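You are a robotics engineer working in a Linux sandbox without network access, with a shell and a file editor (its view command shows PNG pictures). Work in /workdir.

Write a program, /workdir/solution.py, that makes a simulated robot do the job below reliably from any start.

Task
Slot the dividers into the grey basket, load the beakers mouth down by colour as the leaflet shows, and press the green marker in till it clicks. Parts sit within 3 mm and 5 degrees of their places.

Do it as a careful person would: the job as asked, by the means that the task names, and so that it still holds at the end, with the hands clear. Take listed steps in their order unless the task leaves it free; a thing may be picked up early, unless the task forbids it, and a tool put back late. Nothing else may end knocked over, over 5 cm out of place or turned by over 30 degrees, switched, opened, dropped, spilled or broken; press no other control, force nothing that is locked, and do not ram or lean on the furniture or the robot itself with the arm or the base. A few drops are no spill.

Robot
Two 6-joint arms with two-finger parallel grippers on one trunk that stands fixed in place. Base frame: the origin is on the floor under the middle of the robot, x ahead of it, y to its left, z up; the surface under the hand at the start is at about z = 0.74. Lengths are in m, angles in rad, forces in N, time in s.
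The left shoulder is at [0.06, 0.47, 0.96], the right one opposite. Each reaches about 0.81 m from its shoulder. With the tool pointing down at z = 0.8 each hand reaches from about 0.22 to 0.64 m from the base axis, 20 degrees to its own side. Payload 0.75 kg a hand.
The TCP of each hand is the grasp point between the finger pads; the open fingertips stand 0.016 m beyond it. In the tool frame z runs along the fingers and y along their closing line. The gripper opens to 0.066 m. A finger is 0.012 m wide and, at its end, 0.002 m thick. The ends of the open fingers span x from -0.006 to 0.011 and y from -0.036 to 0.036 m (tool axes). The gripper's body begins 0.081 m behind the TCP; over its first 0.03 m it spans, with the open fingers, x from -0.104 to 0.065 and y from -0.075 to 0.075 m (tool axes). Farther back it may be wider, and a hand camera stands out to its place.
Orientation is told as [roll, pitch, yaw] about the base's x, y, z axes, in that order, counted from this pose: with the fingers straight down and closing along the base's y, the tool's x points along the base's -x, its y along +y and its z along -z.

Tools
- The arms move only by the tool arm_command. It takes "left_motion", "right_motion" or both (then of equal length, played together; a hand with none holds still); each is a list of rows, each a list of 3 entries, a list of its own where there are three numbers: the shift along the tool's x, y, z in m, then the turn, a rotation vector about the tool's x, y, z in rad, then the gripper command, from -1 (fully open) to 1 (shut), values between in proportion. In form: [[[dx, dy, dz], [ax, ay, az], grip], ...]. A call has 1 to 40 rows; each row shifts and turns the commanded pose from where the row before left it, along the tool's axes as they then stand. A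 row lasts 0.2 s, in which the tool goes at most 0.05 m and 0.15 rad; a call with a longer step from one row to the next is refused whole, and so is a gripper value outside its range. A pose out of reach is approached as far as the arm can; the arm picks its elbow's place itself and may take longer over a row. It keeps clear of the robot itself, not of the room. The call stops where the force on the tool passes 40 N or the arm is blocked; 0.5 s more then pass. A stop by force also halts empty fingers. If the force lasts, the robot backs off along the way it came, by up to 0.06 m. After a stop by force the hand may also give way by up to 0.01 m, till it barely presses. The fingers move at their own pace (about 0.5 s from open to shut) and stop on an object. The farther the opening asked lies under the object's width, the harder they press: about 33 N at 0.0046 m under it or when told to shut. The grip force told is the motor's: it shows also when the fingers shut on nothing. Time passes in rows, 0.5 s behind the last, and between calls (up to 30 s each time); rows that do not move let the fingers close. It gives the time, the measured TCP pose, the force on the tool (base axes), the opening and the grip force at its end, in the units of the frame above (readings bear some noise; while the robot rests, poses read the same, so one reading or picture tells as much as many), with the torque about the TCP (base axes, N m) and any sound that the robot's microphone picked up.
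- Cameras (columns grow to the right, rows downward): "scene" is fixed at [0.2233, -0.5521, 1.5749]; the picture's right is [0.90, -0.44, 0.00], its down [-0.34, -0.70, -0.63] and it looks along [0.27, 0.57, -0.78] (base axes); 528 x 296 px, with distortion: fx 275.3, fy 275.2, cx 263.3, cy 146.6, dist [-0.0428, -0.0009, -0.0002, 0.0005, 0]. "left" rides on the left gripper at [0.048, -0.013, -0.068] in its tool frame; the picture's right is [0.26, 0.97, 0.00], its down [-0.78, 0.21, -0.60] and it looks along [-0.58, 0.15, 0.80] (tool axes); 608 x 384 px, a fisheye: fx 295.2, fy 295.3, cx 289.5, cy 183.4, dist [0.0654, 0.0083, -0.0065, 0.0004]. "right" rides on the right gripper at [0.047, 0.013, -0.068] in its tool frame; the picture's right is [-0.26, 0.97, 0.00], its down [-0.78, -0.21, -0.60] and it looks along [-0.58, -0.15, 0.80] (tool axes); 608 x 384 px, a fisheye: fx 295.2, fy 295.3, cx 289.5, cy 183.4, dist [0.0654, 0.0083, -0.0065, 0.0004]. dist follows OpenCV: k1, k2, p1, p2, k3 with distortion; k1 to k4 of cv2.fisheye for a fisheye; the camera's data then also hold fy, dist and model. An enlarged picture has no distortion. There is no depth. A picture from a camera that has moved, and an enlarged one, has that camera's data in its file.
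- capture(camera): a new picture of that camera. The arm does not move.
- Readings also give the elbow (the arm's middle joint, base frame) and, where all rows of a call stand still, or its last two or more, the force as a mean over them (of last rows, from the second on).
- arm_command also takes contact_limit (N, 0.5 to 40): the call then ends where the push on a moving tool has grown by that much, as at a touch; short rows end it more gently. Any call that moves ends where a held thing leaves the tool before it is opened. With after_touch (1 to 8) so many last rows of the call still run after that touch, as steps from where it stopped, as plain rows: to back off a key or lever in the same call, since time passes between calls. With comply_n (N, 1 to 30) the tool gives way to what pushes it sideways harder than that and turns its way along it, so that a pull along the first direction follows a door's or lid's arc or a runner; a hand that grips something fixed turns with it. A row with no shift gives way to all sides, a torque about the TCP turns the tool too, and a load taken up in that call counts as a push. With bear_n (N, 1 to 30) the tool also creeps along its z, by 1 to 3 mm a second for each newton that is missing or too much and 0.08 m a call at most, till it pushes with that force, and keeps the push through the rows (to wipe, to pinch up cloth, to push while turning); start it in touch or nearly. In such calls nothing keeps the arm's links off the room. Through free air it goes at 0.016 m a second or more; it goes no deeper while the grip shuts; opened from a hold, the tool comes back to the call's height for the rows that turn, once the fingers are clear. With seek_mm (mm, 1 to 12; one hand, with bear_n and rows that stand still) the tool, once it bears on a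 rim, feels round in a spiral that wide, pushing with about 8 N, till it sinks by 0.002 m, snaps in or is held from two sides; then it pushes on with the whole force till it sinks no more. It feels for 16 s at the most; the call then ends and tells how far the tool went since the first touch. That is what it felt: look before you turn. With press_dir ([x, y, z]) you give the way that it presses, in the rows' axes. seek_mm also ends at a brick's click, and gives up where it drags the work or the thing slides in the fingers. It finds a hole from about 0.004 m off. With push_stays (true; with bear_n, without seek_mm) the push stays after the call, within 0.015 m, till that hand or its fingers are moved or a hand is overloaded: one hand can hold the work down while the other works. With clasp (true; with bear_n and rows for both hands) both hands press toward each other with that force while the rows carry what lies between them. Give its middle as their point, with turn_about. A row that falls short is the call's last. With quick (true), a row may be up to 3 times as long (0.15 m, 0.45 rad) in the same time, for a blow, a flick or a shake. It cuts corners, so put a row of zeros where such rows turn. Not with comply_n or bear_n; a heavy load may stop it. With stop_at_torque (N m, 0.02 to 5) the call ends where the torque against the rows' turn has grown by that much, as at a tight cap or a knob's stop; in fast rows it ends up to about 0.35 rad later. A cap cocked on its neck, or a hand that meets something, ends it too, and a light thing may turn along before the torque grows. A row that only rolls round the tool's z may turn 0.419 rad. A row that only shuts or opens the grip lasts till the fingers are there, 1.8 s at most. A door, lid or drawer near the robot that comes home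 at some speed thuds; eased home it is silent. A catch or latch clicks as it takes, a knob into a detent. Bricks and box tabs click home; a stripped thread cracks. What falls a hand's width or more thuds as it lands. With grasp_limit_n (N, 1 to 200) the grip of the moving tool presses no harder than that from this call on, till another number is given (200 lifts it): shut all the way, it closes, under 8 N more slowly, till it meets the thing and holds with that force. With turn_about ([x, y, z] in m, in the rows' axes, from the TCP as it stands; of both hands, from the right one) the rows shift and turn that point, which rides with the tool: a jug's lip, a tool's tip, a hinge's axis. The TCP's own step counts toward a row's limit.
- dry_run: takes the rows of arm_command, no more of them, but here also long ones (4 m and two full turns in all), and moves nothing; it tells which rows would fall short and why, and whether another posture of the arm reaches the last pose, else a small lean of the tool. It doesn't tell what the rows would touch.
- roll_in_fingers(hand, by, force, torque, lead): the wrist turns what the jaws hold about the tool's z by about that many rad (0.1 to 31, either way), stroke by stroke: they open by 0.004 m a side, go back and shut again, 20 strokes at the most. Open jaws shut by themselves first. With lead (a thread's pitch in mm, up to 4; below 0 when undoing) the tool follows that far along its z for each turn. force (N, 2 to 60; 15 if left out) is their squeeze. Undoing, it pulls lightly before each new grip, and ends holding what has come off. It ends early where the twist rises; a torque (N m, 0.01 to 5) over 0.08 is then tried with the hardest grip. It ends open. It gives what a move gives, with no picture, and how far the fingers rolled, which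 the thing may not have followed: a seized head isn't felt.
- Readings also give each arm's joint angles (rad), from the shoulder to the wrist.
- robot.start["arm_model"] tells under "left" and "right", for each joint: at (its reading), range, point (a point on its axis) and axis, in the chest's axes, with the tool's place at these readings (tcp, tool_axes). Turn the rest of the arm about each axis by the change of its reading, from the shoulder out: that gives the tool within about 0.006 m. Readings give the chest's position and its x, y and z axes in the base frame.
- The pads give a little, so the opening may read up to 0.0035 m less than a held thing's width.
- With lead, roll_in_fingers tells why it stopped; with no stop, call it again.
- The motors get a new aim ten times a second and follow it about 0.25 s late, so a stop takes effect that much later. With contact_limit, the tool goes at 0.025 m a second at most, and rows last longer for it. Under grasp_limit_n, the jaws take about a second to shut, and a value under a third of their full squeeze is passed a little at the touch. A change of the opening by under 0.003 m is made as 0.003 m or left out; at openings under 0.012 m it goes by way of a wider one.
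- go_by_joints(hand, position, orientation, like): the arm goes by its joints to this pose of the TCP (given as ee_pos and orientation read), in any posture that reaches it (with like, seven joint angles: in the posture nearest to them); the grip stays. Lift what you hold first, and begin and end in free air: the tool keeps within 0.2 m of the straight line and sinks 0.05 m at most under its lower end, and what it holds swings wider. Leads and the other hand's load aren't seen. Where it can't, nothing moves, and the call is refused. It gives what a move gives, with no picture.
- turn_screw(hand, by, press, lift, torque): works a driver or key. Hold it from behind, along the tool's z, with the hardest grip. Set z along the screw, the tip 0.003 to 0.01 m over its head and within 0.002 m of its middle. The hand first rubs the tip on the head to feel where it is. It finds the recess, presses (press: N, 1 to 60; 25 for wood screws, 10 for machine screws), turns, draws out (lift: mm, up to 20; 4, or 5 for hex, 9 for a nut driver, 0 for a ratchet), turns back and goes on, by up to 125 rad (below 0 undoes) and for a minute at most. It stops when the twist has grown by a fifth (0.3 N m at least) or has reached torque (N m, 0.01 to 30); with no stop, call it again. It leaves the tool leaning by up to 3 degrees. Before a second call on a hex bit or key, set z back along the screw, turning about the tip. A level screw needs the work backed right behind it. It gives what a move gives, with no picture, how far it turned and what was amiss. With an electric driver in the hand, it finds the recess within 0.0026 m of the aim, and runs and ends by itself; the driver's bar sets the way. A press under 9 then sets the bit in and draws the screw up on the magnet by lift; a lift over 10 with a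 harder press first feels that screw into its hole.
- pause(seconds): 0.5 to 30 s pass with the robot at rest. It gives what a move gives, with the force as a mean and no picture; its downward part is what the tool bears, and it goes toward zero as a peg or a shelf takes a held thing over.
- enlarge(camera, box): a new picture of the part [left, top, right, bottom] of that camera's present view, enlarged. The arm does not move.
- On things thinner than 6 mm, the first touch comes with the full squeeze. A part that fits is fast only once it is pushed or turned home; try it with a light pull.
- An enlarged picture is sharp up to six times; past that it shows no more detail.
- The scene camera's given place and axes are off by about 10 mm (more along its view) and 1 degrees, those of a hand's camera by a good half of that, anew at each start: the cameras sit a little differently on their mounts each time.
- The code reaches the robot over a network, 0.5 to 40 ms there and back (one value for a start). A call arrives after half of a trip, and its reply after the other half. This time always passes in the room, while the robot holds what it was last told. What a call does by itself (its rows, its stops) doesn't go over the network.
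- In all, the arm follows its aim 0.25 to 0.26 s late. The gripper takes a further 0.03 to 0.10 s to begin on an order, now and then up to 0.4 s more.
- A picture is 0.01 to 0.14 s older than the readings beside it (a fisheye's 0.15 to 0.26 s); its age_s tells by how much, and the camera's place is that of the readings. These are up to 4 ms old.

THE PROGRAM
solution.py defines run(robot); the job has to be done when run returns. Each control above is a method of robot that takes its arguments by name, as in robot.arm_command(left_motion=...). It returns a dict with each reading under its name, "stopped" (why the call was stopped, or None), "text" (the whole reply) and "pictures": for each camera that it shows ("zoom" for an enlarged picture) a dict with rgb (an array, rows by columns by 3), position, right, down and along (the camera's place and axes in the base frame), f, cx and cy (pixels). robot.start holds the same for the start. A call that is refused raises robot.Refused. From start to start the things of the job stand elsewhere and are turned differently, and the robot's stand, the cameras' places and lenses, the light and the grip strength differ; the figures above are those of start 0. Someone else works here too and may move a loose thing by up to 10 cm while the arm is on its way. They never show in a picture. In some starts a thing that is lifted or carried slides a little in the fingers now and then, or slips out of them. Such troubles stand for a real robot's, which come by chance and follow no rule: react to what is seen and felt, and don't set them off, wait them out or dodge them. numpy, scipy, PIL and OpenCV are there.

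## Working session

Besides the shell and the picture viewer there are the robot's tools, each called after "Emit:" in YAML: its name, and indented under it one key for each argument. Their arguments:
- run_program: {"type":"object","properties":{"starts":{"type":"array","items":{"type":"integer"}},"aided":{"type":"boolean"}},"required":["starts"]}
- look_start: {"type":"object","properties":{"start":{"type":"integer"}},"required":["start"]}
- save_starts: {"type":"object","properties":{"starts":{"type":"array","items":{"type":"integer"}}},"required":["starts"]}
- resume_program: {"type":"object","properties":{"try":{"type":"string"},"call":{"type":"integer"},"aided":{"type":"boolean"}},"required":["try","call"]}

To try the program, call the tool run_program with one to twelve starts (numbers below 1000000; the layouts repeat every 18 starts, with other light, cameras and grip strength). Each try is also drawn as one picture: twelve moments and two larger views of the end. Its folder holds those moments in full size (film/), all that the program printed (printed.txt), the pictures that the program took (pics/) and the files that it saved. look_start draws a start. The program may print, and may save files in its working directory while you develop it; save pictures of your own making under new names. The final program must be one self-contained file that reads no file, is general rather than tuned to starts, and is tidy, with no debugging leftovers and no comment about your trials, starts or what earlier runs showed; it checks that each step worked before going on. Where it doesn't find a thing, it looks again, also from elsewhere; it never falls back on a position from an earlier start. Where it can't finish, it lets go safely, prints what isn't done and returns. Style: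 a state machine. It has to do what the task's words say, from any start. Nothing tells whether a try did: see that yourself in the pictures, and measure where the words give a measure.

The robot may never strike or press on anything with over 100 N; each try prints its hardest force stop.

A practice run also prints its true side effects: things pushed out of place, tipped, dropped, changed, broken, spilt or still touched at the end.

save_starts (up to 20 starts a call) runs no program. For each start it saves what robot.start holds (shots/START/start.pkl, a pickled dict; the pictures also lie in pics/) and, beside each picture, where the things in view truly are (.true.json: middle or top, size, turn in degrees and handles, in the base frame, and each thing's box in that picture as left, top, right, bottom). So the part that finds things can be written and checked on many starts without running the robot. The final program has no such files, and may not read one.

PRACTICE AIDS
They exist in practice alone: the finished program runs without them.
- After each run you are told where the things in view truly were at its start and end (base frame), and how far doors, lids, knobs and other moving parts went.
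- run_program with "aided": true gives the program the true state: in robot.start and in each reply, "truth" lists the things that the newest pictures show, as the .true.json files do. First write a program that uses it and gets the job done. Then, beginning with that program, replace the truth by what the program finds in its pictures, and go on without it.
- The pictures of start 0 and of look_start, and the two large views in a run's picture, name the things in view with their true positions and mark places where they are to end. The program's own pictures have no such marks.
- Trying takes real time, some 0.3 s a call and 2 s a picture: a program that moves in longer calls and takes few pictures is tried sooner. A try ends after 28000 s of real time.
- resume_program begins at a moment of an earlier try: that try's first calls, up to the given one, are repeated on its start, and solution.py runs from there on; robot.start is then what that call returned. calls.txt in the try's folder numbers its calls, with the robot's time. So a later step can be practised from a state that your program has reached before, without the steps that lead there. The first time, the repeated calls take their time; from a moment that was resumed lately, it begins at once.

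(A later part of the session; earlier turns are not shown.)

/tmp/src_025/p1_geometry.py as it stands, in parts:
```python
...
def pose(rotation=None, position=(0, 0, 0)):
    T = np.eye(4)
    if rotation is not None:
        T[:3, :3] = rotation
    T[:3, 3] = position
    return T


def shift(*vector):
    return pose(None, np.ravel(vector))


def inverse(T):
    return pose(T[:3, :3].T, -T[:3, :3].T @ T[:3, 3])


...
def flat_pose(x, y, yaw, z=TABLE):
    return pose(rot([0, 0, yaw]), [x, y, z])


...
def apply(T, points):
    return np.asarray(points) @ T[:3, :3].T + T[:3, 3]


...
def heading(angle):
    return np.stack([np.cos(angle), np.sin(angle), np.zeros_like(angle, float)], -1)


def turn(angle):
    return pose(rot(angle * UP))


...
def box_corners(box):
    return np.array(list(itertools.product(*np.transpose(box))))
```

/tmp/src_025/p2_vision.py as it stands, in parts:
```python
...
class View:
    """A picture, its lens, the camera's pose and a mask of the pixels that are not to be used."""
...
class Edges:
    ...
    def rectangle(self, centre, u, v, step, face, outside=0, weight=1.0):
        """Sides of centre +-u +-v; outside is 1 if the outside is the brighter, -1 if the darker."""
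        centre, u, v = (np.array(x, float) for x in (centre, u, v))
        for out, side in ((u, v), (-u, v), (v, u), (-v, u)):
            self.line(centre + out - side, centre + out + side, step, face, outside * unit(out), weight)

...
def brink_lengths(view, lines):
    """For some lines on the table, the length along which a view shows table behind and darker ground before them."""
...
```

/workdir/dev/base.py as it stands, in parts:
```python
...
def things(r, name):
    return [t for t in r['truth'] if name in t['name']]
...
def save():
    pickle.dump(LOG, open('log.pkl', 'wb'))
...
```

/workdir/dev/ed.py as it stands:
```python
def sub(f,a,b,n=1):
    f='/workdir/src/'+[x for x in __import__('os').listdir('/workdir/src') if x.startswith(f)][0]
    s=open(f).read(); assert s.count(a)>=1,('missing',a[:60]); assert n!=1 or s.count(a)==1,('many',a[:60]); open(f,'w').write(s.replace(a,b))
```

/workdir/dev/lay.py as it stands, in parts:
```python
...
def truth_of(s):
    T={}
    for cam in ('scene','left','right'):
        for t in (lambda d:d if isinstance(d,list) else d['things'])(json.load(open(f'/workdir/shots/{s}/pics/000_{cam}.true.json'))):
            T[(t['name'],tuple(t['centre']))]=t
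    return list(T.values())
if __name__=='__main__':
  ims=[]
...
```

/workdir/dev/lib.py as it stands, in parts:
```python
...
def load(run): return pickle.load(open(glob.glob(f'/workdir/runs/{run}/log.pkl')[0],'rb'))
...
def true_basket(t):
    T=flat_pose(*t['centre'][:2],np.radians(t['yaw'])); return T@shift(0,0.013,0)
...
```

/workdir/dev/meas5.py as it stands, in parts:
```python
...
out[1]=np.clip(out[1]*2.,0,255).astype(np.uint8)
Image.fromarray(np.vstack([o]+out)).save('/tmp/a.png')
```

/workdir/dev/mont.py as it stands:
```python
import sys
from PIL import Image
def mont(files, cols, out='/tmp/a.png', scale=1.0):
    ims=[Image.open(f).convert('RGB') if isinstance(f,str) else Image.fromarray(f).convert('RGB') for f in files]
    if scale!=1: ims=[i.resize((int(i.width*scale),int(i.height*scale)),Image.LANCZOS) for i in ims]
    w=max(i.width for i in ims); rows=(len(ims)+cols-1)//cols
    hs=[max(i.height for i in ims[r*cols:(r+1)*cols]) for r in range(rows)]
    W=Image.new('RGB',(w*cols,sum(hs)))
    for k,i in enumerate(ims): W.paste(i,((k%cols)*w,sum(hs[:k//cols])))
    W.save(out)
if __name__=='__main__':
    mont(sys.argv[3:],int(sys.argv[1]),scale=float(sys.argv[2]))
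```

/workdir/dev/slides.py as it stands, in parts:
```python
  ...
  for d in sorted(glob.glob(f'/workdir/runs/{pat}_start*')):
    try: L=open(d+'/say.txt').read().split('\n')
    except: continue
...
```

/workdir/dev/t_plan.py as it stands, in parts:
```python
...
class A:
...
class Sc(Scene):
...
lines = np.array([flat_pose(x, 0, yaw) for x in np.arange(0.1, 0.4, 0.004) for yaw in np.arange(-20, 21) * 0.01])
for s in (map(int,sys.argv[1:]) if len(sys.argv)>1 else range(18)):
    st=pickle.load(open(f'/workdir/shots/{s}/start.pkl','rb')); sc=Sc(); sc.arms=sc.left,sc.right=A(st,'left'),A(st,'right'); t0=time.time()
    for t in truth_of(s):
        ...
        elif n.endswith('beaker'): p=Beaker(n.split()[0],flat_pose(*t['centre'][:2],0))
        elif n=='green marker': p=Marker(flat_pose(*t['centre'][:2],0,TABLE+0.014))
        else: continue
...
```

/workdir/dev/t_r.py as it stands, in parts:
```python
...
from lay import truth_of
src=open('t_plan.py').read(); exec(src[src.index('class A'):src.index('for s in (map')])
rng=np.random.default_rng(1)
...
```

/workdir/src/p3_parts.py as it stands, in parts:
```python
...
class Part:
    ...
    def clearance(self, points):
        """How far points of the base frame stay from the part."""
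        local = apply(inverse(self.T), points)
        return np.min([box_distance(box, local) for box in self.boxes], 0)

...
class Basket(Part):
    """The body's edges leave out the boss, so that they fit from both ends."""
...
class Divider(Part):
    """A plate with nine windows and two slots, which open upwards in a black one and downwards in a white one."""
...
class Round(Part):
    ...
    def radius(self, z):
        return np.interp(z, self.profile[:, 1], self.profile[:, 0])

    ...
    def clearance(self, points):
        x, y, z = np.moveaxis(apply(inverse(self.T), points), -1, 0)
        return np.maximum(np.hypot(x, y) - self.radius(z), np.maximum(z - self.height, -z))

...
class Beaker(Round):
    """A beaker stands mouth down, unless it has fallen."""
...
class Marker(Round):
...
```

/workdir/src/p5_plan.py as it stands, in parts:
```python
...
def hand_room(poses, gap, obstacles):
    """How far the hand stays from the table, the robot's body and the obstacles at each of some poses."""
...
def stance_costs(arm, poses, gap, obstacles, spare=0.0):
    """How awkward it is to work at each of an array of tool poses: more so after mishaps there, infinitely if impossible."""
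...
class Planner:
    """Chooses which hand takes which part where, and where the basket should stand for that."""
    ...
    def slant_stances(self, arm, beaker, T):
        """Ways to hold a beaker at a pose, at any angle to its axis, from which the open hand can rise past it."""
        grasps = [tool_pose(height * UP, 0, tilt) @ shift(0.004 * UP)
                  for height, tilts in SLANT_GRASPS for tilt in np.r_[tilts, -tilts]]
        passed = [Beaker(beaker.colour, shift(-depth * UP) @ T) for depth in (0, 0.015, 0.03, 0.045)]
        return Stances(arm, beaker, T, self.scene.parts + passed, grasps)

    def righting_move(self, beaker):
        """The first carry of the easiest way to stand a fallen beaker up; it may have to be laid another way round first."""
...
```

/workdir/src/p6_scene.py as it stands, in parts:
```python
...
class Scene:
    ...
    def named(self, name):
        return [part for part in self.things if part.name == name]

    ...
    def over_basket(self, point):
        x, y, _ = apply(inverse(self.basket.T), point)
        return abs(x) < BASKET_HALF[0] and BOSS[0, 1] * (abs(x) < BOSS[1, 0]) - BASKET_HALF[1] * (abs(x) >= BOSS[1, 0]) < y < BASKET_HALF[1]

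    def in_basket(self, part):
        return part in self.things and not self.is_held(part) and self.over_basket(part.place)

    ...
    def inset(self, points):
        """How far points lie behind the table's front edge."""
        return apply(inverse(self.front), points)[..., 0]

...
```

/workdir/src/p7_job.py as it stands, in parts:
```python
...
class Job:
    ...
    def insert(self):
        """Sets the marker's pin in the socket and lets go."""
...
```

```bash
cd /workdir && ls runs | cut -d_ -f1 | uniq -c | tr '\n' ' '; echo; for f in runs/0{1,2}*/say.txt; do if grep -q "test drop" $f; then continue; fi; grep -H -E "TROUBLE.*(slip|left the|lost)|stray|righting" $f | sed 's/runs\///; s/\/say.txt//' | cut -c1-150; done | tail -70
```

```text
      1 002      12 003       1 004       1 005       4 006       1 007       1 008       1 009       1 010       1 011       6 012       1 013       1 014       1 015       1 016       2 017       6 018       4 019      12 020      11 021       6 022       6 023      12 024      10 025       2 026      12 027       1 028       1 029       1 030       1 031       1 032 
016_start0: 808.9 TROUBLE the blue beaker has left the right hand
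018_start0: 665.3 TROUBLE the blue beaker has left the left hand
020_start42:1024.6 TROUBLE the red beaker has left the left hand
020_start44: 897.8 TROUBLE the yellow beaker has left the right hand
020_start47:1748.6 TROUBLE the blue beaker has left the right hand
021_start47: 714.2 TROUBLE the blue beaker has left the left hand
021_start52: 513.9 TROUBLE the blue beaker has left the right hand
021_start53: 680.3 TROUBLE the blue beaker has left the right hand
024_start66: 555.0 TROUBLE the blue beaker has left the right hand
024_start66: 590.4 stray blue 0.94 lean 0.01 [ 439.8  -234.93  786.21]
024_start67:1170.0 TROUBLE the red beaker has left the right hand
024_start67:1204.3 stray red 0.99 lean 0.01 [620.32 -88.16 782.73]
024_start67:1385.8 TROUBLE the red beaker has left the right hand
024_start67:1420.9 stray red 0.99 lean 0.01 [621.64 -88.65 782.9 ]
024_start67:1577.4 stray red 0.98 lean 0.00 [479.21 -21.45 784.08]
024_start68: 626.3 TROUBLE the blue beaker has left the left hand
024_start68: 878.6 TROUBLE the blue beaker has left the left hand
024_start68: 908.4 stray blue 0.89 lean 0.00 [390.09 -49.41 789.66]
024_start75:1120.9 TROUBLE the red beaker has left the right hand
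024_start75:1150.8 stray red 0.68 lean 1.59 [ 286.55 -373.14  767.12]
024_start75:1150.8 righting 6.8 direct 6.8
024_start75:1179.2 righting 7.0 direct 7.0
024_start75:1207.8 righting 7.0 direct 7.0
024_start77: 662.1 TROUBLE the blue beaker has left the right hand
024_start77: 698.9 stray blue 0.98 lean 0.01 [ 350.15 -150.08  784.52]
024_start77:1243.7 TROUBLE the red beaker has left the left hand
027_start110: 484.2 TROUBLE the blue beaker has left the right hand
027_start110: 516.5 stray blue 0.76 lean 1.61 [ 392.76 -220.8   765.02]
027_start110: 516.5 righting 15.5 direct inf
027_start110: 553.0 righting 15.6 direct inf
027_start110: 644.8 righting 12.5 direct inf
027_start110: 702.0 righting 8.3 direct 8.3
027_start114: 745.8 TROUBLE the yellow beaker has left the right hand
027_start114: 784.2 stray yellow 0.84 lean 1.63 [525.55 -35.05 766.61]
027_start114: 817.0 righting inf direct inf
027_start114: 867.5 righting inf direct inf
027_start114: 929.3 righting inf direct inf
027_start114: 981.7 righting inf direct inf
027_start114:1042.7 righting inf direct inf
027_start114:1093.3 righting inf direct inf
027_start120:1224.2 TROUBLE the red beaker has left the left hand
027_start120:1253.1 stray red 1.00 lean 0.87 [287.05  35.56 789.89]
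027_start120:1253.1 righting 2.8 direct 2.8
```

```bash
cd /workdir && cat src/p4_arm.py | sed -n 130,422p
```

```text
    SCATTER = np.radians([0.08, 0.12, 0.15, 0.13, 0.15, 0.14])

    def __init__(self):
        self.state = np.column_stack([np.zeros(6), self.BAND])
        self.spread = np.array([np.diag([band, 0.25 * band]) ** 2 for band in self.BAND])

    def lag(self, way):
        return self.state[:, 0] + way * self.state[:, 1]

    def loosen(self, travel):
        self.spread[:, 0, 0] += (self.BAND * (0.04 + np.minimum(1.2 * travel, 0.7))) ** 2

    def learn(self, lag, way, sliding):
        surprise = lag - self.lag(way)
        for joint in np.flatnonzero((way != 0) & (sliding | (way * surprise > -self.SCATTER))):
            h, spread = np.array([1, way[joint]]), self.spread[joint]
            gain = spread @ h / (h @ spread @ h + self.SCATTER[joint] ** 2)
            change = surprise[joint] if sliding[joint] else surprise[joint] + way[joint] * self.SCATTER[joint]
            self.state[joint] += gain * change
            self.spread[joint] = spread - np.outer(gain, h @ spread)


class Arm:
    """Moves a hand to true poses, allowing for the joints' offsets and friction."""

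    def __init__(self, robot, side, sounds):
        start = robot.start
        self.robot, self.side, self.sounds = robot, side, sounds
        self.chain = Chain(start['arm_model'][side], np.array(start['chest position']))
        self.rest = tool_pose(self.chain.shoulder + [0.3, 0, 0.04], 0, 0)
        self.offsets, self.grip = np.zeros(6), -1.0
        self.load, self.hold, self.mishaps = None, None, []
        self._take(start)
        self.lens = View(start['pictures'][side])
        self.mount = self.finger_mount = self.told_mount = inverse(self.tool) @ self.lens.pose
        self.command = self.q.copy()
        self.friction = Friction()

    tool = property(lambda self: self.chain.tool(self.q + self.offsets))
    camera = property(lambda self: self.tool @ self.mount)
    gap = property(lambda self: self.reply[self.side + '_finger_gap'])
    holds = property(lambda self: self.load is not None and self.gap > max(0.0012, self.load.width - 0.008))

    def _take(self, reply):
        self.reply = reply
        R = Rotation.from_euler('xyz', reply[self.side + '_orientation']).as_matrix() @ TOOL_DOWN
        rough = np.array(reply[self.side + '_joint angles'])[Chain.USED]
        self.q = self.chain.solve(pose(R, reply[self.side + '_ee_pos']), rough)[0]
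        if reply.get('heard'):
            self.sounds += reply['heard'].split(', ')
        if self.load:
            self.load.T = self.tool @ self.hold

    def _check_load(self):
        if self.load and not self.holds:
            raise Slipped(f'the {self.load.name} has left the {self.side} hand')

    def _send(self, rows, **options):
        self._take(self.robot.arm_command(**{self.side + '_motion': rows}, **options))
        note('lag', self.side, self.q, self.command, self.reply[self.side + '_ft_force'], self.reply[self.side + '_wrist_torque'])
        stopped = bool(self.reply['stopped']) or 'short by' in self.reply['text']
        if stopped:
            self.command = self.q + self.friction.lag(0)
            self.friction.loosen(1)
        self._check_load()
        return not stopped

    def _joint_path(self, path):
        q, angles = self.q + self.offsets, []
        for T in path:
            q, miss = self.chain.solve(T, q)
            angles.append(self.chain.within_limits(q - self.offsets))
            if miss > 0.003 or np.abs(angles[-1] + self.offsets - q).max() > 0.03:
                raise Trouble(f'a pose is out of the {self.side} arm\'s reach')
        return angles

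    def follow(self, path, free=True, rest=1, **options):
        """Leads the tool through true poses, one a row, and tells whether it got through them all.

        Free moves, which touch nothing, also teach the arm how far its joints lag.
        """
        angles = self._joint_path(path)
        rows, last = [], self.chain.tool(self.command)
        way, farthest, turning = np.zeros(6), self.q, self.q
        for q in angles:
            moving = (np.abs(q - farthest) > 7e-4) | ((q - farthest) * way > 0)
            turning = np.where(moving & (np.sign(q - farthest) != way), farthest, turning)
            way, farthest = np.where(moving, np.sign(q - farthest), way), np.where(moving, q, farthest)
            self.command = self.chain.within_limits(q + self.friction.lag(way))
            T = self.chain.tool(self.command)
            rows += self._rows(inverse(last) @ T)
            last = T
        rows += self._rows(np.eye(4)) * rest
        self.friction.loosen(np.abs(angles[-1] - self.q)[:3].max())
        for first in range(0, len(rows), 40):
            if not self._send(rows[first:first + 40], **options):
                return False
        if free:
            self.friction.learn(self.command - self.q, way, (self.q - turning) * way > 0.0015)
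        return True

    def _rows(self, step):
        way, turn = step[:3, 3], rotvec(step)
        count = int(max(np.linalg.norm(way) / 0.049, np.linalg.norm(turn) / 0.148)) + 1
        return [[(rot(-turn * i / count) @ way / count).tolist(), (turn / count).tolist(), float(self.grip)]
                for i in range(count)]

    def _go(self, path, **options):
        if not self.follow(path, **options):
            raise Trouble(f'the {self.side} arm was stopped on its way')

    def line(self, goal, step=0.012, **options):
        """Goes straight to a pose."""
        start = self.tool
        way, angles = goal[:3, 3] - start[:3, 3], rotvec(goal @ inverse(start))
        count = int(max(np.linalg.norm(way) / step, np.linalg.norm(angles) / (5 * step))) + 1
        self._go([between(start, goal, k / count) for k in range(1, count + 1)], **options)

    def hoist(self, T, height, step=0.012, **options):
        """Goes straight up or down to some height above the pose T, leaning only where the reach demands it."""
        now = self.tool[2, 3] - T[2, 3]
        self._go([self.above(T, h) for h in np.linspace(now, height, int(abs(height - now) / step) + 2)[1:]], **options)

    def shrug(self):
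        """Lifts the hand by the shoulder joint alone, which works from any posture."""
        self.follow([self.chain.tool(self.q + self.offsets - [0, angle, 0, 0, 0, 0]) for angle in np.arange(1, 9) * 0.03])

    def arc(self, goal, step=0.04):
        """A path to a pose that leads round the shoulder without dipping, and starts and ends gently."""
        start = self.tool
        a, b = self.chain.to_polar(start), self.chain.to_polar(goal)
        change, length = b - a, np.linalg.norm(goal[:3, 3] - start[:3, 3])
        angle = max(np.linalg.norm(change[3:5]), abs(change[5] + change[0]), abs(change[5]))
        count, path = int(max(length / step, angle / (3.2 * step))) + 2, []
        for s in 0.5 - 0.5 * np.cos(np.arange(1, count) / count * np.pi):
            polar = a + s * change
            polar[2] += max(0, start[2, 3] + s * (goal[2, 3] - start[2, 3]) - self.chain.from_polar(polar)[2, 3])
            polar[1] = min(polar[1], np.sqrt(WRIST_REACH ** 2 - polar[2] ** 2))
            path.append(self.chain.from_polar(polar))
        return np.array(path + [goal])

    def swing(self, goal):
        self._go(self.arc(goal))

    def above(self, T, height):
        """The pose T, raised by some height and leant in if it would be out of reach there."""
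        raised = shift(0, 0, height) @ T
        return self.chain.lean_in(raised, raised[:3, 3] - 0.05 * UP)

    def miss(self, goal, point=PINCH):
        """How far the tool is from a pose: the shift of a point in its frame and the turn, in the base's axes."""
        return np.r_[apply(goal, point) - apply(self.tool, point), rotvec(goal @ inverse(self.tool))]

    def _jacobian(self, point):
        tool, J = self.chain.jacobian(self.q + self.offsets)
        J[:3] += np.cross(J[3:].T, tool[:3, :3] @ point).T
        return J

    def settle(self, goal, points=(PINCH,), level=0.0008, height=0.002, tries=7):
        """Corrects the tool's pose in free air, sparing the joints, until some points in its frame are at their goals."""
        weight = np.array([0.0002, 0.0002, 0.0008, 0.008, 0.008, 0.005] * len(points)) ** -2
        for attempt in range(tries + 1):
            errors = np.array([self.miss(goal, point) for point in points])
            worst = max(np.hypot(*errors.T[:2]).max() / level, np.abs(errors[:, 2]).max() / height,
                        np.linalg.norm(errors[0, 3:]) / 0.02)
            there = worst < 1 + max(0, attempt - 3) / 5
            if there or attempt == tries:
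                say('  settle', attempt, errors[:, :3].ravel() * 1e3)
                return there
            J = np.vstack([self._jacobian(point) for point in points])
            change = np.linalg.solve(J.T @ (J * weight[:, None]) + np.eye(6) / 0.015 ** 2, J.T @ (weight * errors.ravel()))
            self.follow([self.chain.tool(self.chain.within_limits(self.q + change) + self.offsets)])

    def lower(self, goal, point=PINCH, step=0.007, most=0.008, steer=0.0):
        """Sinks straight to a pose in short steps, pressing lightly at most; each step takes back a share steer of the drift."""
        extra, aside = 0.0, np.zeros(2)
        for _ in range(40):
            miss = self.miss(goal, point)
            wanted, aside = max(-miss[2] - step, 0), np.clip(aside + steer * miss[:2], -0.003, 0.003)
            if miss[2] > -0.001 or extra > most or not self.follow([shift(*aside, wanted - extra) @ goal], free=False):
                break
            extra = max(extra + np.clip(0.6 * (-self.miss(goal, point)[2] - wanted), -0.002, 0.003), -0.002)

    def push(self, goal, force, point=PINCH, rows=4):
        """Bears straight down with a force at the pose goal, by leading each joint as far as it will yield."""
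        strain = self._jacobian(point)[2] * -force / JOINT_STIFFNESS
        lag = self.friction.lag(np.tanh(strain / Friction.BAND))
        target = self.chain.within_limits(self._joint_path([goal])[0] + strain + lag)
        poses = [self.chain.tool(self.command + s * (target - self.command)) for s in np.linspace(0, 1, rows + 1)]
        self.command = target
        return self._send(sum((self._rows(inverse(a) @ b) for a, b in zip(poses, poses[1:])), []) + self._rows(np.eye(4)))

    def relax(self):
        """Takes the strain out of the joints, so that the hand stays where it is when it lets go."""
        self.push(self.tool, 0.0, rows=2)

    def wait(self, seconds=0.5):
        self._take(self.robot.pause(seconds=seconds))

    def set_gap(self, gap, squeeze=200):
        self.grip, self.load = float(np.clip(1 - 2 * gap / OPEN_GAP, -1, 1)), None
        self._send(self._rows(np.eye(4)), grasp_limit_n=squeeze)

    def bear(self, part, T):
        """Notes that the fingers hold a part, which is at the pose T now."""
        self.load, self.hold, part.T = part, inverse(self.tool) @ T, T

    def frame(self, points):
        """The box of this hand's picture that holds some points, or None if enlarging would not pay."""
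        uv, size = self.lens.project(apply(inverse(self.camera), points)), self.lens.size
        low, high = np.clip(uv.min(0) - 12, 0, size), np.clip(uv.max(0) + 12, 0, size)
        half = np.minimum(np.maximum((high - low) / 2, max(52, 0.3 * np.max(high - low))), size / 2)
        middle = np.clip((low + high) / 2, half, size - half)
        return np.int32(np.r_[middle - half, middle + half]).tolist() if half.max() < 190 else None

    def look(self, points=None):
        """A picture from this hand's camera with the fingers masked, enlarged round some points if any are given."""
        self.wait()
        self._check_load()
        box = None if points is None else self.frame(points)
        if box is None:
            view = View(self.robot.capture(camera=self.side)['pictures'][self.side])
        else:
            view = View(self.robot.enlarge(camera=self.side, box=box)['pictures']['zoom'])
        view.arm, view.q, view.pose = self, self.q, self.camera
        block_fingers(view, self.mount, self.gap)
        return view


class Calibration:
    """Finds the joints' offsets and the cameras' mounts from the hands' views of the basket.

    The unknowns are twelve for each arm and the basket's (x, y, yaw).
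    """

    ARM_SIGMA = np.r_[np.radians([1.2, 0.5, 0.6, 2.5, 1.2, 1.5]), [0.0004] * 3, [0.006] * 3]
    FIT_SIGMA = np.r_[[0.0002] * 3, [0.0012] * 3]

    def __init__(self, arms, basket):
        self.arms, self.sightings = list(arms), []
        self.x = np.r_[np.zeros(24), basket[0, 3], basket[1, 3], yaw_of(basket)]
        self._solve()

    basket = property(lambda self: flat_pose(*self.x[24:]))

    def _columns(self, arm):
        return np.r_[12 * self.arms.index(arm) + np.arange(12), 24, 25, 26]

    def _error(self, arm, q, T):
        """How a sighting differs from the basket's expected pose, and the slope of that."""
        x, basket = self.x[self._columns(arm)], self.basket
        tool, J = arm.chain.jacobian(q + x[:6])
        error = pose_vector(inverse(tool @ small_pose(x[6:12]) @ arm.finger_mount @ T) @ basket)
        twists = np.hstack([J, np.kron(np.eye(2), tool[:3, :3])])
        twists[:3] += np.cross(twists[3:].T, basket[:3, 3] - tool[:3, 3]).T
        return error, np.kron(np.eye(2), basket[:3, :3].T) @ np.hstack([-twists, np.eye(6)[:, [0, 1, 5]]])

    def _expected_spread(self, view):
        J, columns = self._error(view.arm, view.q, inverse(view.pose) @ self.basket)[1], self._columns(view.arm)
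        return J @ self.covariance[np.ix_(columns, columns)] @ J.T

    def _fit_spread(self, fit):
        return 9 * np.linalg.inv(fit.information + np.eye(6)) + np.diag(self.FIT_SIGMA ** 2)

    def doubt(self, view):
        """How far the basket may lie from where a view should show it: shift and turn."""
        sigma = np.sqrt(np.diag(self._expected_spread(view)))
        return np.clip(2.5 * sigma[:3].max(), 0.003, 0.03), max(2 * sigma[3:].max(), 0.01)

    def surprise(self, view, fit):
        """How many standard deviations a fit lies from the basket's expected pose."""
        error = self._error(view.arm, view.q, fit.T)[0]
        return np.sqrt(error @ np.linalg.solve(self._fit_spread(fit) + self._expected_spread(view), error))

    def add(self, view, fit):
        self.sightings.append((view.arm, view.q, fit.T, np.linalg.inv(self._fit_spread(fit))))
        self._solve()

    def _solve(self):
        prior = np.r_[self.ARM_SIGMA, self.ARM_SIGMA, 0.05, 0.05, 0.3] ** -2
        for _ in range(3):
            H, pull = np.diag(prior), np.r_[-prior[:24] * self.x[:24], 0, 0, 0]
            for arm, q, T, weight in self.sightings:
                (error, J), columns = self._error(arm, q, T), self._columns(arm)
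                weight = weight / (1 + error @ weight @ error / 60)
                H[np.ix_(columns, columns)] += J.T @ weight @ J
                pull[columns] -= J.T @ weight @ error
            self.covariance = np.linalg.inv(H)
            self.x = self.x + self.covariance @ pull
        for arm, x in zip(self.arms, self.x[:24].reshape(2, 12)):
            arm.offsets, arm.mount = x[:6], small_pose(x[6:]) @ arm.finger_mount
```

```bash
cd /workdir/dev && sed -n 30,60p t_plan.py && cat > t_r2.py <<'EOF'
from lib import *
from lay import truth_of
src=open('t_plan.py').read(); exec(src[src.index('class A'):src.index('for s in (map')])
def scene_of(s):
    st=pickle.load(open(f'/workdir/shots/{s}/start.pkl','rb')); sc=Sc(); sc.arms=sc.left,sc.right=A(st,'left'),A(st,'right')
    for t in truth_of(s):
        n=t['name']
        if 'basket' in n: sc.basket=Basket(true_basket(t))
        elif n.endswith('beaker'): sc.things.append(Beaker(n.split()[0],flat_pose(*t['centre'][:2],0)))
        elif n=='green marker': sc.things.append(Marker(flat_pose(*t['centre'][:2],0,TABLE+0.014)))
    v=View(st['pictures']['scene']); L=brink_lengths(v,lines); sc.front=lines[L.argmax()]; sc.trodden=[p.place for p in sc.things]
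    sc.basket_home=sc.basket.T.copy()
    sc.things+=[Divider(x.name.split()[0],sc.basket.T@x.T) for x in SEATS[:4]]
    return sc
def cases(s,n):
    rng=np.random.default_rng(s); sc=scene_of(s); home={p:p.T for p in sc.things}
    for _ in range(n):
        for p,T in home.items(): p.T=T
        k=rng.integers(9); order=[p for c in BEAKER_COLOURS for p in rng.permutation(sc.named(c+' beaker'))]
        for p,seat in zip(order[:k],SEATS[4:]): p.T=sc.basket.T@seat.T
        b=order[k]; a,e=b.place.copy(),(sc.basket.T@SEATS[4+k].T)[:3,3]
        while True:
            c=a+rng.uniform(0,1)*(e-a)+np.r_[rng.normal(size=2)*0.05,0]
            b.T=flat_pose(c[0],c[1],rng.uniform(-np.pi,np.pi))@b.on_its_side
            pts=apply(b.T,np.vstack([r*heading(np.arange(12)*np.pi/6)+z*UP for z in np.linspace(0,0.088,6) for r in [b.radius(z)]]))
            room=min(p.clearance(pts).min() for p in sc.parts if p is not b)
            if room>0 and not sc.over_basket(c) and sc.inset(c)>0.03 and (room<0.004 or rng.uniform()<0.15): break
        yield sc,b,room
if __name__=='__main__':
    for s in map(int,sys.argv[2:]):
        out=[];t0=time.time()
        for sc,b,room in cases(s,int(sys.argv[1])):
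            pl=Planner(sc); o='(%.0f,%.0f,%.0f r%.0f)'%(*apply(b.T,b.middle)[:2]*100,np.degrees(np.arctan2(b.T[1,2],b.T[0,2])),room*1e3)
            for k in range(6):
                m=pl.righting_move(b) 
                if not m and hasattr(pl,'clearing_move'): m=pl.clearing_move(b)
                if not m: o+='FAIL'; break
                o+=('c' if m.part is not b else '')+m.arm.side[0]; m.part.T=m.end
                if not b.toppled: break
            else: o+='LOOP'
            out.append(o)
        print(s,' '.join(out),'%.0fs'%(time.time()-t0),flush=True)
EOF
(timeout 550 python3 t_r2.py 5 0 1 2 3 4 5 6 7 8 > /tmp/r1.txt &  timeout 550 python3 t_r2.py 5 9 10 11 12 13 14 15 16 17 > /tmp/r2.txt; wait); cat /tmp/r1.txt /tmp/r2.txt
```

```text
                sc.basket.T=m.end; out.append('[%.1f>%.1f %s %.0fmm %.0fd]'%(a,pl.strains(m.end[None],seats)[0],m.arm.side[0],1e3*np.linalg.norm(m.end[:3,3]-sc.basket_home[:3,3]),np.degrees(wrap(yaw_of(m.end)-yaw_of(sc.basket_home)))))
            else: out.append('[%.1f]'%a)
        parts=[p for p in sc.parts if p.name==name and p not in done]
        if not parts: out.append('unseen'); todo=[x for x in todo if x.name!=name]; continue
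        m=pl.next_move(parts,[x for x in todo if x.name==name])
        if not m: out.append('FAIL-'+name[:3]); todo=[x for x in todo if x.name!=name]; continue
        out.append('%s%s%d%s'%('' if m.final else '^' if m.seat else '~',m.arm.side[0].upper(),round(np.degrees(np.arcsin(m.grasp[0,2]))),'' if lean_of(m.start)<0.01 else '(lean%.0f)'%np.degrees(lean_of(m.start))))
        m.part.T=m.end; m.part.handled=True
        if m.final: todo.remove(m.seat); done.add(m.part)
    print(s,' '.join(out),'%.0fs'%(time.time()-t0))
0 (36,-25,83 r43)rr (53,-34,-55 r41)r (51,-20,-30 r6)r (34,-7,-124 r2)rr (48,-17,-155 r4)rr 13s
1 (43,-18,-148 r29)rr (59,-10,64 r0)FAIL (56,-27,-1 r3)rr (59,-18,-77 r0)rl (69,-23,172 r103)r 15s
2 (51,-12,-114 r1)rr (47,-23,-54 r3)rl (62,10,92 r2)FAIL (57,-8,-118 r2)r (49,-4,-103 r1)r 12s
3 (45,-15,-25 r1)FAIL (44,-15,-119 r0)r (32,-7,-43 r9)rl (54,-14,48 r3)FAIL (62,-10,8 r3)FAIL 15s
4 (50,-25,-106 r65)r (58,-4,25 r5)FAIL (42,-12,16 r0)rr (51,-12,66 r1)rr (63,-5,-149 r22)FAIL 14s
5 (48,-17,16 r61)rr (58,-27,145 r30)rr (45,-14,-51 r1)r (32,8,151 r1)lr (43,-21,-18 r13)rr 17s
6 (57,-25,-38 r27)rl (38,2,-133 r3)l (56,-27,109 r33)rl (54,-23,-97 r9)rl (57,-3,39 r45)rr 18s
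7 (50,-19,89 r65)r (51,-28,96 r2)rl (53,-19,-66 r4)rr (60,-13,168 r2)rl (39,-10,-116 r22)rr 17s
8 (42,-12,-176 r1)rr (38,-41,176 r157)rr (41,-13,100 r3)rr (31,-29,-70 r61)rr (35,-31,104 r92)r 17s
9 (51,-46,23 r38)r (48,-13,-112 r2)FAIL (47,-23,-26 r42)r (69,-25,-166 r4)r (47,-19,70 r3)rl 10s
10 (44,-8,122 r2)r (60,-10,164 r3)FAIL (69,-32,59 r18)rl (63,-14,-95 r32)rr (42,-10,71 r15)rl 16s
11 (53,-32,62 r40)rl (65,-14,54 r1)FAIL (60,-45,14 r43)rl (61,-28,4 r59)rl (60,-19,-140 r1)rr 19s
12 (55,-11,-111 r3)rr (57,-7,69 r13)FAIL (35,-28,-53 r2)rr (44,-14,-12 r43)r (52,-9,11 r2)FAIL 14s
13 (58,-1,-174 r83)r (66,8,-95 r1)FAIL (39,-11,-13 r37)rl (38,-6,14 r33)rl (44,8,174 r3)FAIL 14s
14 (54,-35,160 r38)rr (69,-48,57 r107)rr (46,-23,-176 r39)r (36,-28,18 r62)rr (44,-32,64 r2)rr 17s
15 (59,-10,117 r3)rr (57,-20,-131 r3)FAIL (60,-11,19 r27)rl (64,-4,-168 r6)FAIL (43,-16,-46 r8)rr 19s
16 (63,-11,127 r3)rr (39,-12,-20 r1)FAIL (40,-13,24 r5)rr (44,-16,22 r37)rr (48,-15,102 r19)rr 18s
17 (42,-17,-95 r19)r (30,-24,140 r59)r (54,-11,133 r3)rr (51,-14,-65 r7)rr (27,-10,16 r3)rr 13s
```

```bash
cd /workdir/dev && cat > t_r3.py <<'EOF'
from t_r2 import *
for s in map(int,sys.argv[1:]):
    for sc,b,room in cases(s,5):
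        pl=Planner(sc)
        if pl.righting_move(b): continue
        allp=list(sc.things); o='%d (%.0f,%.0f,%.0f r%.0f)'%(s,*apply(b.T,b.middle)[:2]*100,np.degrees(np.arctan2(b.T[1,2],b.T[0,2])),room*1e3)
        loc=inverse(sc.basket.T)@b.T; o+=' in basket frame %s ax %.0f'%(apply(loc,b.middle)[:2]*1e3,np.degrees(np.arctan2(loc[1,2],loc[0,2])))
        o+=' take %s'%np.array([pl.slant_stances(a,b,b.T).cost.min() for a in sc.arms])
        sc.things=[p for p in allp if p is b or sc.in_basket(p)]
        o+=' noneigh %d'%bool(pl.righting_move(b))
        B=sc.basket.T; sc.things=[p for p in allp if not sc.in_basket(p)]; sc.basket.T=shift(0,0.5,0)@B
        o+=' nobasket %d'%bool(pl.righting_move(b))
        sc.things=[b]
        o+=' alone %d'%bool(pl.righting_move(b))
        sc.basket.T=B; sc.things=allp
        print(o,flush=True)
EOF
(timeout 550 python3 t_r3.py 1 2 3 4 9 10 > /tmp/r1.txt &  timeout 550 python3 t_r3.py 11 12 13 15 16 > /tmp/r2.txt; wait); cat /tmp/r1.txt /tmp/r2.txt
```

```text
1 (59,-10,64 r0) in basket frame [-100.78 -141.96] ax -18 take [inf inf] noneigh 0 nobasket 1 alone 1
2 (62,10,92 r2) in basket frame [150.99  50.5 ] ax 104 take [inf inf] noneigh 0 nobasket 1 alone 1
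3 (45,-15,-25 r1) in basket frame [-147.41  -81.94] ax -79 take [inf inf] noneigh 0 nobasket 1 alone 1
3 (54,-14,48 r3) in basket frame [ -81.34 -143.4 ] ax -6 take [inf inf] noneigh 0 nobasket 1 alone 1
3 (62,-10,8 r3) in basket frame [  -1.44 -190.06] ax -46 take [inf inf] noneigh 0 nobasket 1 alone 1
4 (58,-4,25 r5) in basket frame [-97.68 156.61] ax -147 take [inf inf] noneigh 1 nobasket 0 alone 1
4 (63,-5,-149 r22) in basket frame [-150.11  156.82] ax 39 take [inf inf] noneigh 1 nobasket 0 alone 1
9 (48,-13,-112 r2) in basket frame [-11.93 163.45] ax 87 take [inf inf] noneigh 1 nobasket 0 alone 1
10 (60,-10,164 r3) in basket frame [162.42   8.08] ax -122 take [inf inf] noneigh 1 nobasket 1 alone 1
11 (65,-14,54 r1) in basket frame [104.4  147.15] ax 154 take [inf inf] noneigh 0 nobasket 1 alone 1
12 (57,-7,69 r13) in basket frame [131.8  148.24] ax 159 take [inf inf] noneigh 1 nobasket 1 alone 1
12 (52,-9,11 r2) in basket frame [146.65  95.86] ax 101 take [inf inf] noneigh 0 nobasket 1 alone 1
13 (66,8,-95 r1) in basket frame [136.84 136.91] ax -4 take [inf inf] noneigh 0 nobasket 0 alone 0
13 (44,8,174 r3) in basket frame [147.04 -84.19] ax -95 take [inf inf] noneigh 0 nobasket 1 alone 1
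15 (57,-20,-131 r3) in basket frame [ -63.2  -266.57] ax -153 take [inf inf] noneigh 1 nobasket 0 alone 1
15 (64,-4,-168 r6) in basket frame [  65.32 -147.59] ax 170 take [inf inf] noneigh 0 nobasket 1 alone 1
16 (39,-12,-20 r1) in basket frame [146.43 -97.36] ax 68 take [inf inf] noneigh 1 nobasket 1 alone 1
```

```bash
cd /workdir && rm -rf /tmp/src_032 && cp -r src /tmp/src_032 && grep -n "def tool_pose" -A8 src/p*.py && grep -n "FINGERTIP =\|PINCH =\|BEAKER_PROFILE =" src/p*.py && python3 - <<'EOF'
import sys; sys.path.insert(0,'/workdir/dev')
from ed import sub
sub('p5', '''BASKET_LEEWAY = (''', '''# Ways to shove a lying beaker: the heading against its axis, and how far behind and above its middle the fingertips start.
SHOVES = ([(yaw, 0.056, 0.0) for yaw in (0, np.pi)]
          + [(yaw, *spot) for yaw in (np.pi / 2, -np.pi / 2) for spot in ((0.036, 0.006), (0.028, 0.016), (0.024, 0.021))])
BASKET_LEEWAY = (''')
sub('p5', '''    def press_move(self, marker):''', '''    def shoving_move(self, beaker):
        """A push with the shut fingertips that brings a fallen beaker to where a hand gets round it, if there is one."""
        scene, start, ways = self.scene, beaker.T, [(np.inf, None)]
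        others = [part for part in scene.parts if part is not beaker]
        hands = np.array([pose(rot(tilt * heading(k * np.pi / 4))) @ turn(quarter * np.pi / 2) @ pose(TOOL_DOWN) @ shift(-FINGERTIP)
                          for tilt in np.arange(5) * 0.18 for k in range(8) for quarter in range(4)])

        def room(T):
            points = apply(T, beaker.rings)
            return min(scene.inset(points).min() - 0.02, *(part.clearance(points).min() for part in others))

        for yaw, behind, height in SHOVES:
            ahead = flat_pose(0, 0, np.arctan2(start[1, 2], start[0, 2]) + yaw, 0)
            poses = shift(apply(start, beaker.middle)) @ ahead @ shift(-behind, 0, height) @ hands
            entries = [stance_costs(arm, poses, 0, scene.parts, 0.005) for arm in scene.arms]
            for length in np.arange(1, 9) * 0.015 if np.isfinite(entries).any() else ():
                way = shift(length * ahead[:3, 0])
                if room(way @ start) < min(room(start), 0) - 0.002:
                    break
                take = min(self.slant_stances(arm, beaker, way @ start).cost.min() for arm in scene.arms)
                for arm, entry in zip(scene.arms, entries):
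                    costs = entry + stance_costs(arm, way @ poses, 0, others, 0.005) + take + 20 * length + 100 * height
                    ways.append((costs.min(), Shove(arm, beaker, inverse(start) @ poses[costs.argmin()], start, way @ start)))
        say('shoves', np.sort([way[0] for way in ways])[:4])
        return min(ways, key=lambda way: way[0])[1]

    def press_move(self, marker):''')
sub('p5', '''def hand_points(gap):''', '''class Shove(Move):
    """A push with the shut fingers, which hold nothing."""

    def __init__(self, *move):
        super().__init__(*move)
        self.opening = 0.0


def hand_points(gap):''')
EOF
cd dev && sed -i "s/if not m and hasattr(pl,'clearing_move'): m=pl.clearing_move(b)/if not m: m=pl.shoving_move(b)/; s/o+=('c' if m.part is not b else '')+m.arm.side\[0\]/o+=('c' if m.part is not b else '[S%.0f h%.0f t%.0f]'%(1e3*np.linalg.norm((m.end-m.start)[:3,3]),1e3*(apply(m.start@m.grasp,FINGERTIP)[2]-TABLE),np.degrees(np.arccos(-(m.start@m.grasp)[2,2]))) if isinstance(m,Shove) else '')+m.arm.side[0]/" t_r2.py && (timeout 550 python3 t_r2.py 5 1 2 3 4 9 10 > /tmp/r1.txt 2>&1 &  timeout 550 python3 t_r2.py 5 11 12 13 15 16 > /tmp/r2.txt 2>&1; wait); cat /tmp/r1.txt /tmp/r2.txt
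```

```text
src/p1_geometry.py:149:def tool_pose(point, yaw, tilt):
src/p1_geometry.py-150-    """The pinch at a point, the fingers swung by tilt from straight down towards yaw and closing across that."""
src/p1_geometry.py-151-    R = rot([0, 0, yaw]) @ rot([0, -tilt, 0]) @ TOOL_DOWN
src/p1_geometry.py-152-    return pose(R, point - R @ PINCH)
src/p1_geometry.py-153-
src/p1_geometry.py-154-
src/p1_geometry.py-155-def box_corners(box):
src/p1_geometry.py-156-    return np.array(list(itertools.product(*np.transpose(box))))
src/p1_geometry.py-157-
src/p1_geometry.py:43:BEAKER_PROFILE = ((0.02845, 0.0), (0.0256, 0.056), (0.0238, 0.072), (0.02265, 0.0865), (0.0216, 0.088))
src/p1_geometry.py:50:PINCH = np.array([0.0015, 0.0, 0.011])
src/p1_geometry.py:51:FINGERTIP = np.array([0.002, 0.0, 0.0155])
1 (43,-18,-148 r29)rr (59,-10,64 r0)FAIL (56,-27,-1 r3)rr (59,-18,-77 r0)rl (69,-23,172 r103)r 16s
2 (51,-12,-114 r1)rr (47,-23,-54 r3)rl (62,10,92 r2)FAIL (57,-8,-118 r2)r (49,-4,-103 r1)r 13s
3 (45,-15,-25 r1)[S30 h26 t21]rr (44,-15,-119 r0)r (32,-7,-43 r9)rl (54,-14,48 r3)[S30 h47 t0]rrr (62,-10,8 r3)[S30 h26 t21]rrr 29s
4 (50,-25,-106 r65)r (58,-4,25 r5)FAIL (42,-12,16 r0)rr (51,-12,66 r1)rr (63,-5,-149 r22)FAIL 16s
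9 (51,-46,23 r38)r (48,-13,-112 r2)[S45 h47 t21]rr (47,-23,-26 r42)r (69,-25,-166 r4)r (47,-19,70 r3)rl 12s
10 (44,-8,122 r2)r (60,-10,164 r3)FAIL (69,-32,59 r18)rl (63,-14,-95 r32)rr (42,-10,71 r15)rl 17s
11 (53,-32,62 r40)rl (65,-14,54 r1)FAIL (60,-45,14 r43)rl (61,-28,4 r59)rl (60,-19,-140 r1)rr 20s
12 (55,-11,-111 r3)rr (57,-7,69 r13)[S45 h42 t21]rrr (35,-28,-53 r2)rr (44,-14,-12 r43)r (52,-9,11 r2)FAIL 19s
13 (58,-1,-174 r83)r (66,8,-95 r1)FAIL (39,-11,-13 r37)rl (38,-6,14 r33)rl (44,8,174 r3)[S15 h32 t0]lll 21s
15 (59,-10,117 r3)rr (57,-20,-131 r3)FAIL (60,-11,19 r27)rl (64,-4,-168 r6)FAIL (43,-16,-46 r8)rr 20s
16 (63,-11,127 r3)rr (39,-12,-20 r1)[S45 h26 t10]rrr (40,-13,24 r5)rr (44,-16,22 r37)rr (48,-15,102 r19)rr 24s
```

```bash
cd /workdir/dev && cat > t_r4.py <<'EOF'
from t_r2 import *
want={1:[1],2:[2],4:[1,4],10:[1],11:[1],12:[4],13:[1],15:[1,3]}
ims=[]
for s in want:
    for i,(sc,b,room) in enumerate(cases(s,5)):
        if i not in want[s]: continue
        pl=Planner(sc); start=b.T; others=[p for p in sc.parts if p is not b]
        hands = np.array([pose(rot(tilt * heading(k * np.pi / 4))) @ turn(quarter * np.pi / 2) @ pose(TOOL_DOWN) @ shift(-FINGERTIP) for tilt in np.arange(5) * 0.18 for k in range(8) for quarter in range(4)])
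        o=[]
        for yaw,behind,height in SHOVES:
            ahead = flat_pose(0, 0, np.arctan2(start[1, 2], start[0, 2]) + yaw, 0)
            poses = shift(apply(start, b.middle)) @ ahead @ shift(-behind, 0, height) @ hands
            e=min(stance_costs(arm, poses, 0, sc.parts, 0.005).min() for arm in sc.arms)
            r=hand_room(poses,0,sc.parts).max()
            free=0
            for L in np.arange(1,9)*0.015:
                if min(p.clearance(apply(shift(L*ahead[:3,0])@start,b.rings)).min() for p in others)<-0.002: break
                free=L
            o.append('%.0f:%.1f/r%.1f/f%.0f'%(np.degrees(yaw),e,r*1e3,free*1e3))
        print(s,i,' '.join(o))
        im=np.full((300,300,3),255,np.uint8); c=apply(start,b.middle); px=lambda P:np.int32(np.c_[150-(P[:,1]-c[1])*700,150-(P[:,0]-c[0])*700])
        for p in sc.parts:
            if isinstance(p,Beaker): cv2.fillConvexPoly(im,cv2.convexHull(px(apply(p.T,p.rings))),(255,0,0) if p is b else (0,0,255))
            elif isinstance(p,Basket):
                for bx in p.boxes: cv2.fillConvexPoly(im,cv2.convexHull(px(apply(p.T,box_corners(bx)))),(90,90,90))
        cv2.putText(im,'%d/%d %.2f %.2f'%(s,i,*c[:2]),(5,15),0,0.5,(0,0,0)); cv2.rectangle(im,(0,0),(299,299),(0,0,0)); ims.append(im)
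Image=__import__('PIL.Image').Image
Image.fromarray(np.vstack([np.hstack(ims[:5]),np.hstack(ims[5:10])])).save('/tmp/a.png')
EOF
python3 t_r4.py
```

```text
1 1 0:inf/r-0.0/f120 180:inf/r9.7/f15 90:3.6/r8.0/f0 90:inf/r4.3/f0 90:inf/r4.6/f0 -90:inf/r-2.6/f120 -90:inf/r1.6/f120 -90:inf/r3.6/f120
2 2 0:inf/r9.8/f0 180:inf/r8.9/f120 90:inf/r8.0/f0 90:inf/r4.3/f0 90:inf/r4.6/f0 -90:inf/r-2.0/f120 -90:inf/r2.4/f120 -90:inf/r3.2/f120
4 1 0:4.5/r3.3/f120 180:inf/r9.7/f30 90:3.3/r7.7/f0 90:inf/r3.7/f0 90:inf/r3.6/f0 -90:3.8/r6.0/f30 -90:inf/r3.6/f30 -90:inf/r3.6/f30
4 4 0:inf/r9.8/f120 180:1.6/r6.1/f120 90:inf/r7.5/f120 90:inf/r3.7/f120 90:inf/r3.6/f120 -90:inf/r8.0/f45 -90:inf/r4.3/f45 -90:inf/r4.6/f45
10 1 0:inf/r9.8/f0 180:2.5/r3.2/f120 90:inf/r4.7/f30 90:inf/r3.9/f30 90:inf/r4.6/f30 -90:4.3/r3.7/f0 -90:3.4/r3.4/f0 -90:inf/r3.2/f0
11 1 0:3.3/r2.8/f120 180:inf/r9.7/f30 90:inf/r8.0/f15 90:inf/r4.3/f15 90:inf/r4.6/f15 -90:inf/r0.4/f120 -90:inf/r3.6/f120 -90:inf/r3.6/f120
12 4 0:inf/r-3.7/f120 180:inf/r9.7/f15 90:0.6/r8.0/f0 90:1.7/r4.3/f0 90:1.8/r4.6/f0 -90:inf/r-1.3/f120 -90:inf/r-1.4/f120 -90:inf/r2.1/f120
13 1 0:inf/r9.6/f105 180:inf/r8.9/f120 90:inf/r7.7/f120 90:4.4/r3.9/f120 90:3.9/r4.6/f120 -90:inf/r8.0/f120 -90:inf/r4.3/f120 -90:inf/r4.6/f120
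15 1 0:inf/r8.9/f15 180:inf/r-1.0/f0 90:1.6/r4.3/f0 90:1.7/r3.5/f0 90:1.6/r3.6/f0 -90:0.9/r5.8/f15 -90:1.7/r3.5/f15 -90:1.7/r3.6/f15
15 3 0:inf/r9.8/f0 180:inf/r-1.2/f120 90:inf/r-2.1/f120 90:inf/r3.4/f120 90:inf/r3.6/f120 -90:6.4/r8.0/f0 -90:inf/r4.3/f0 -90:inf/r4.6/f0
```

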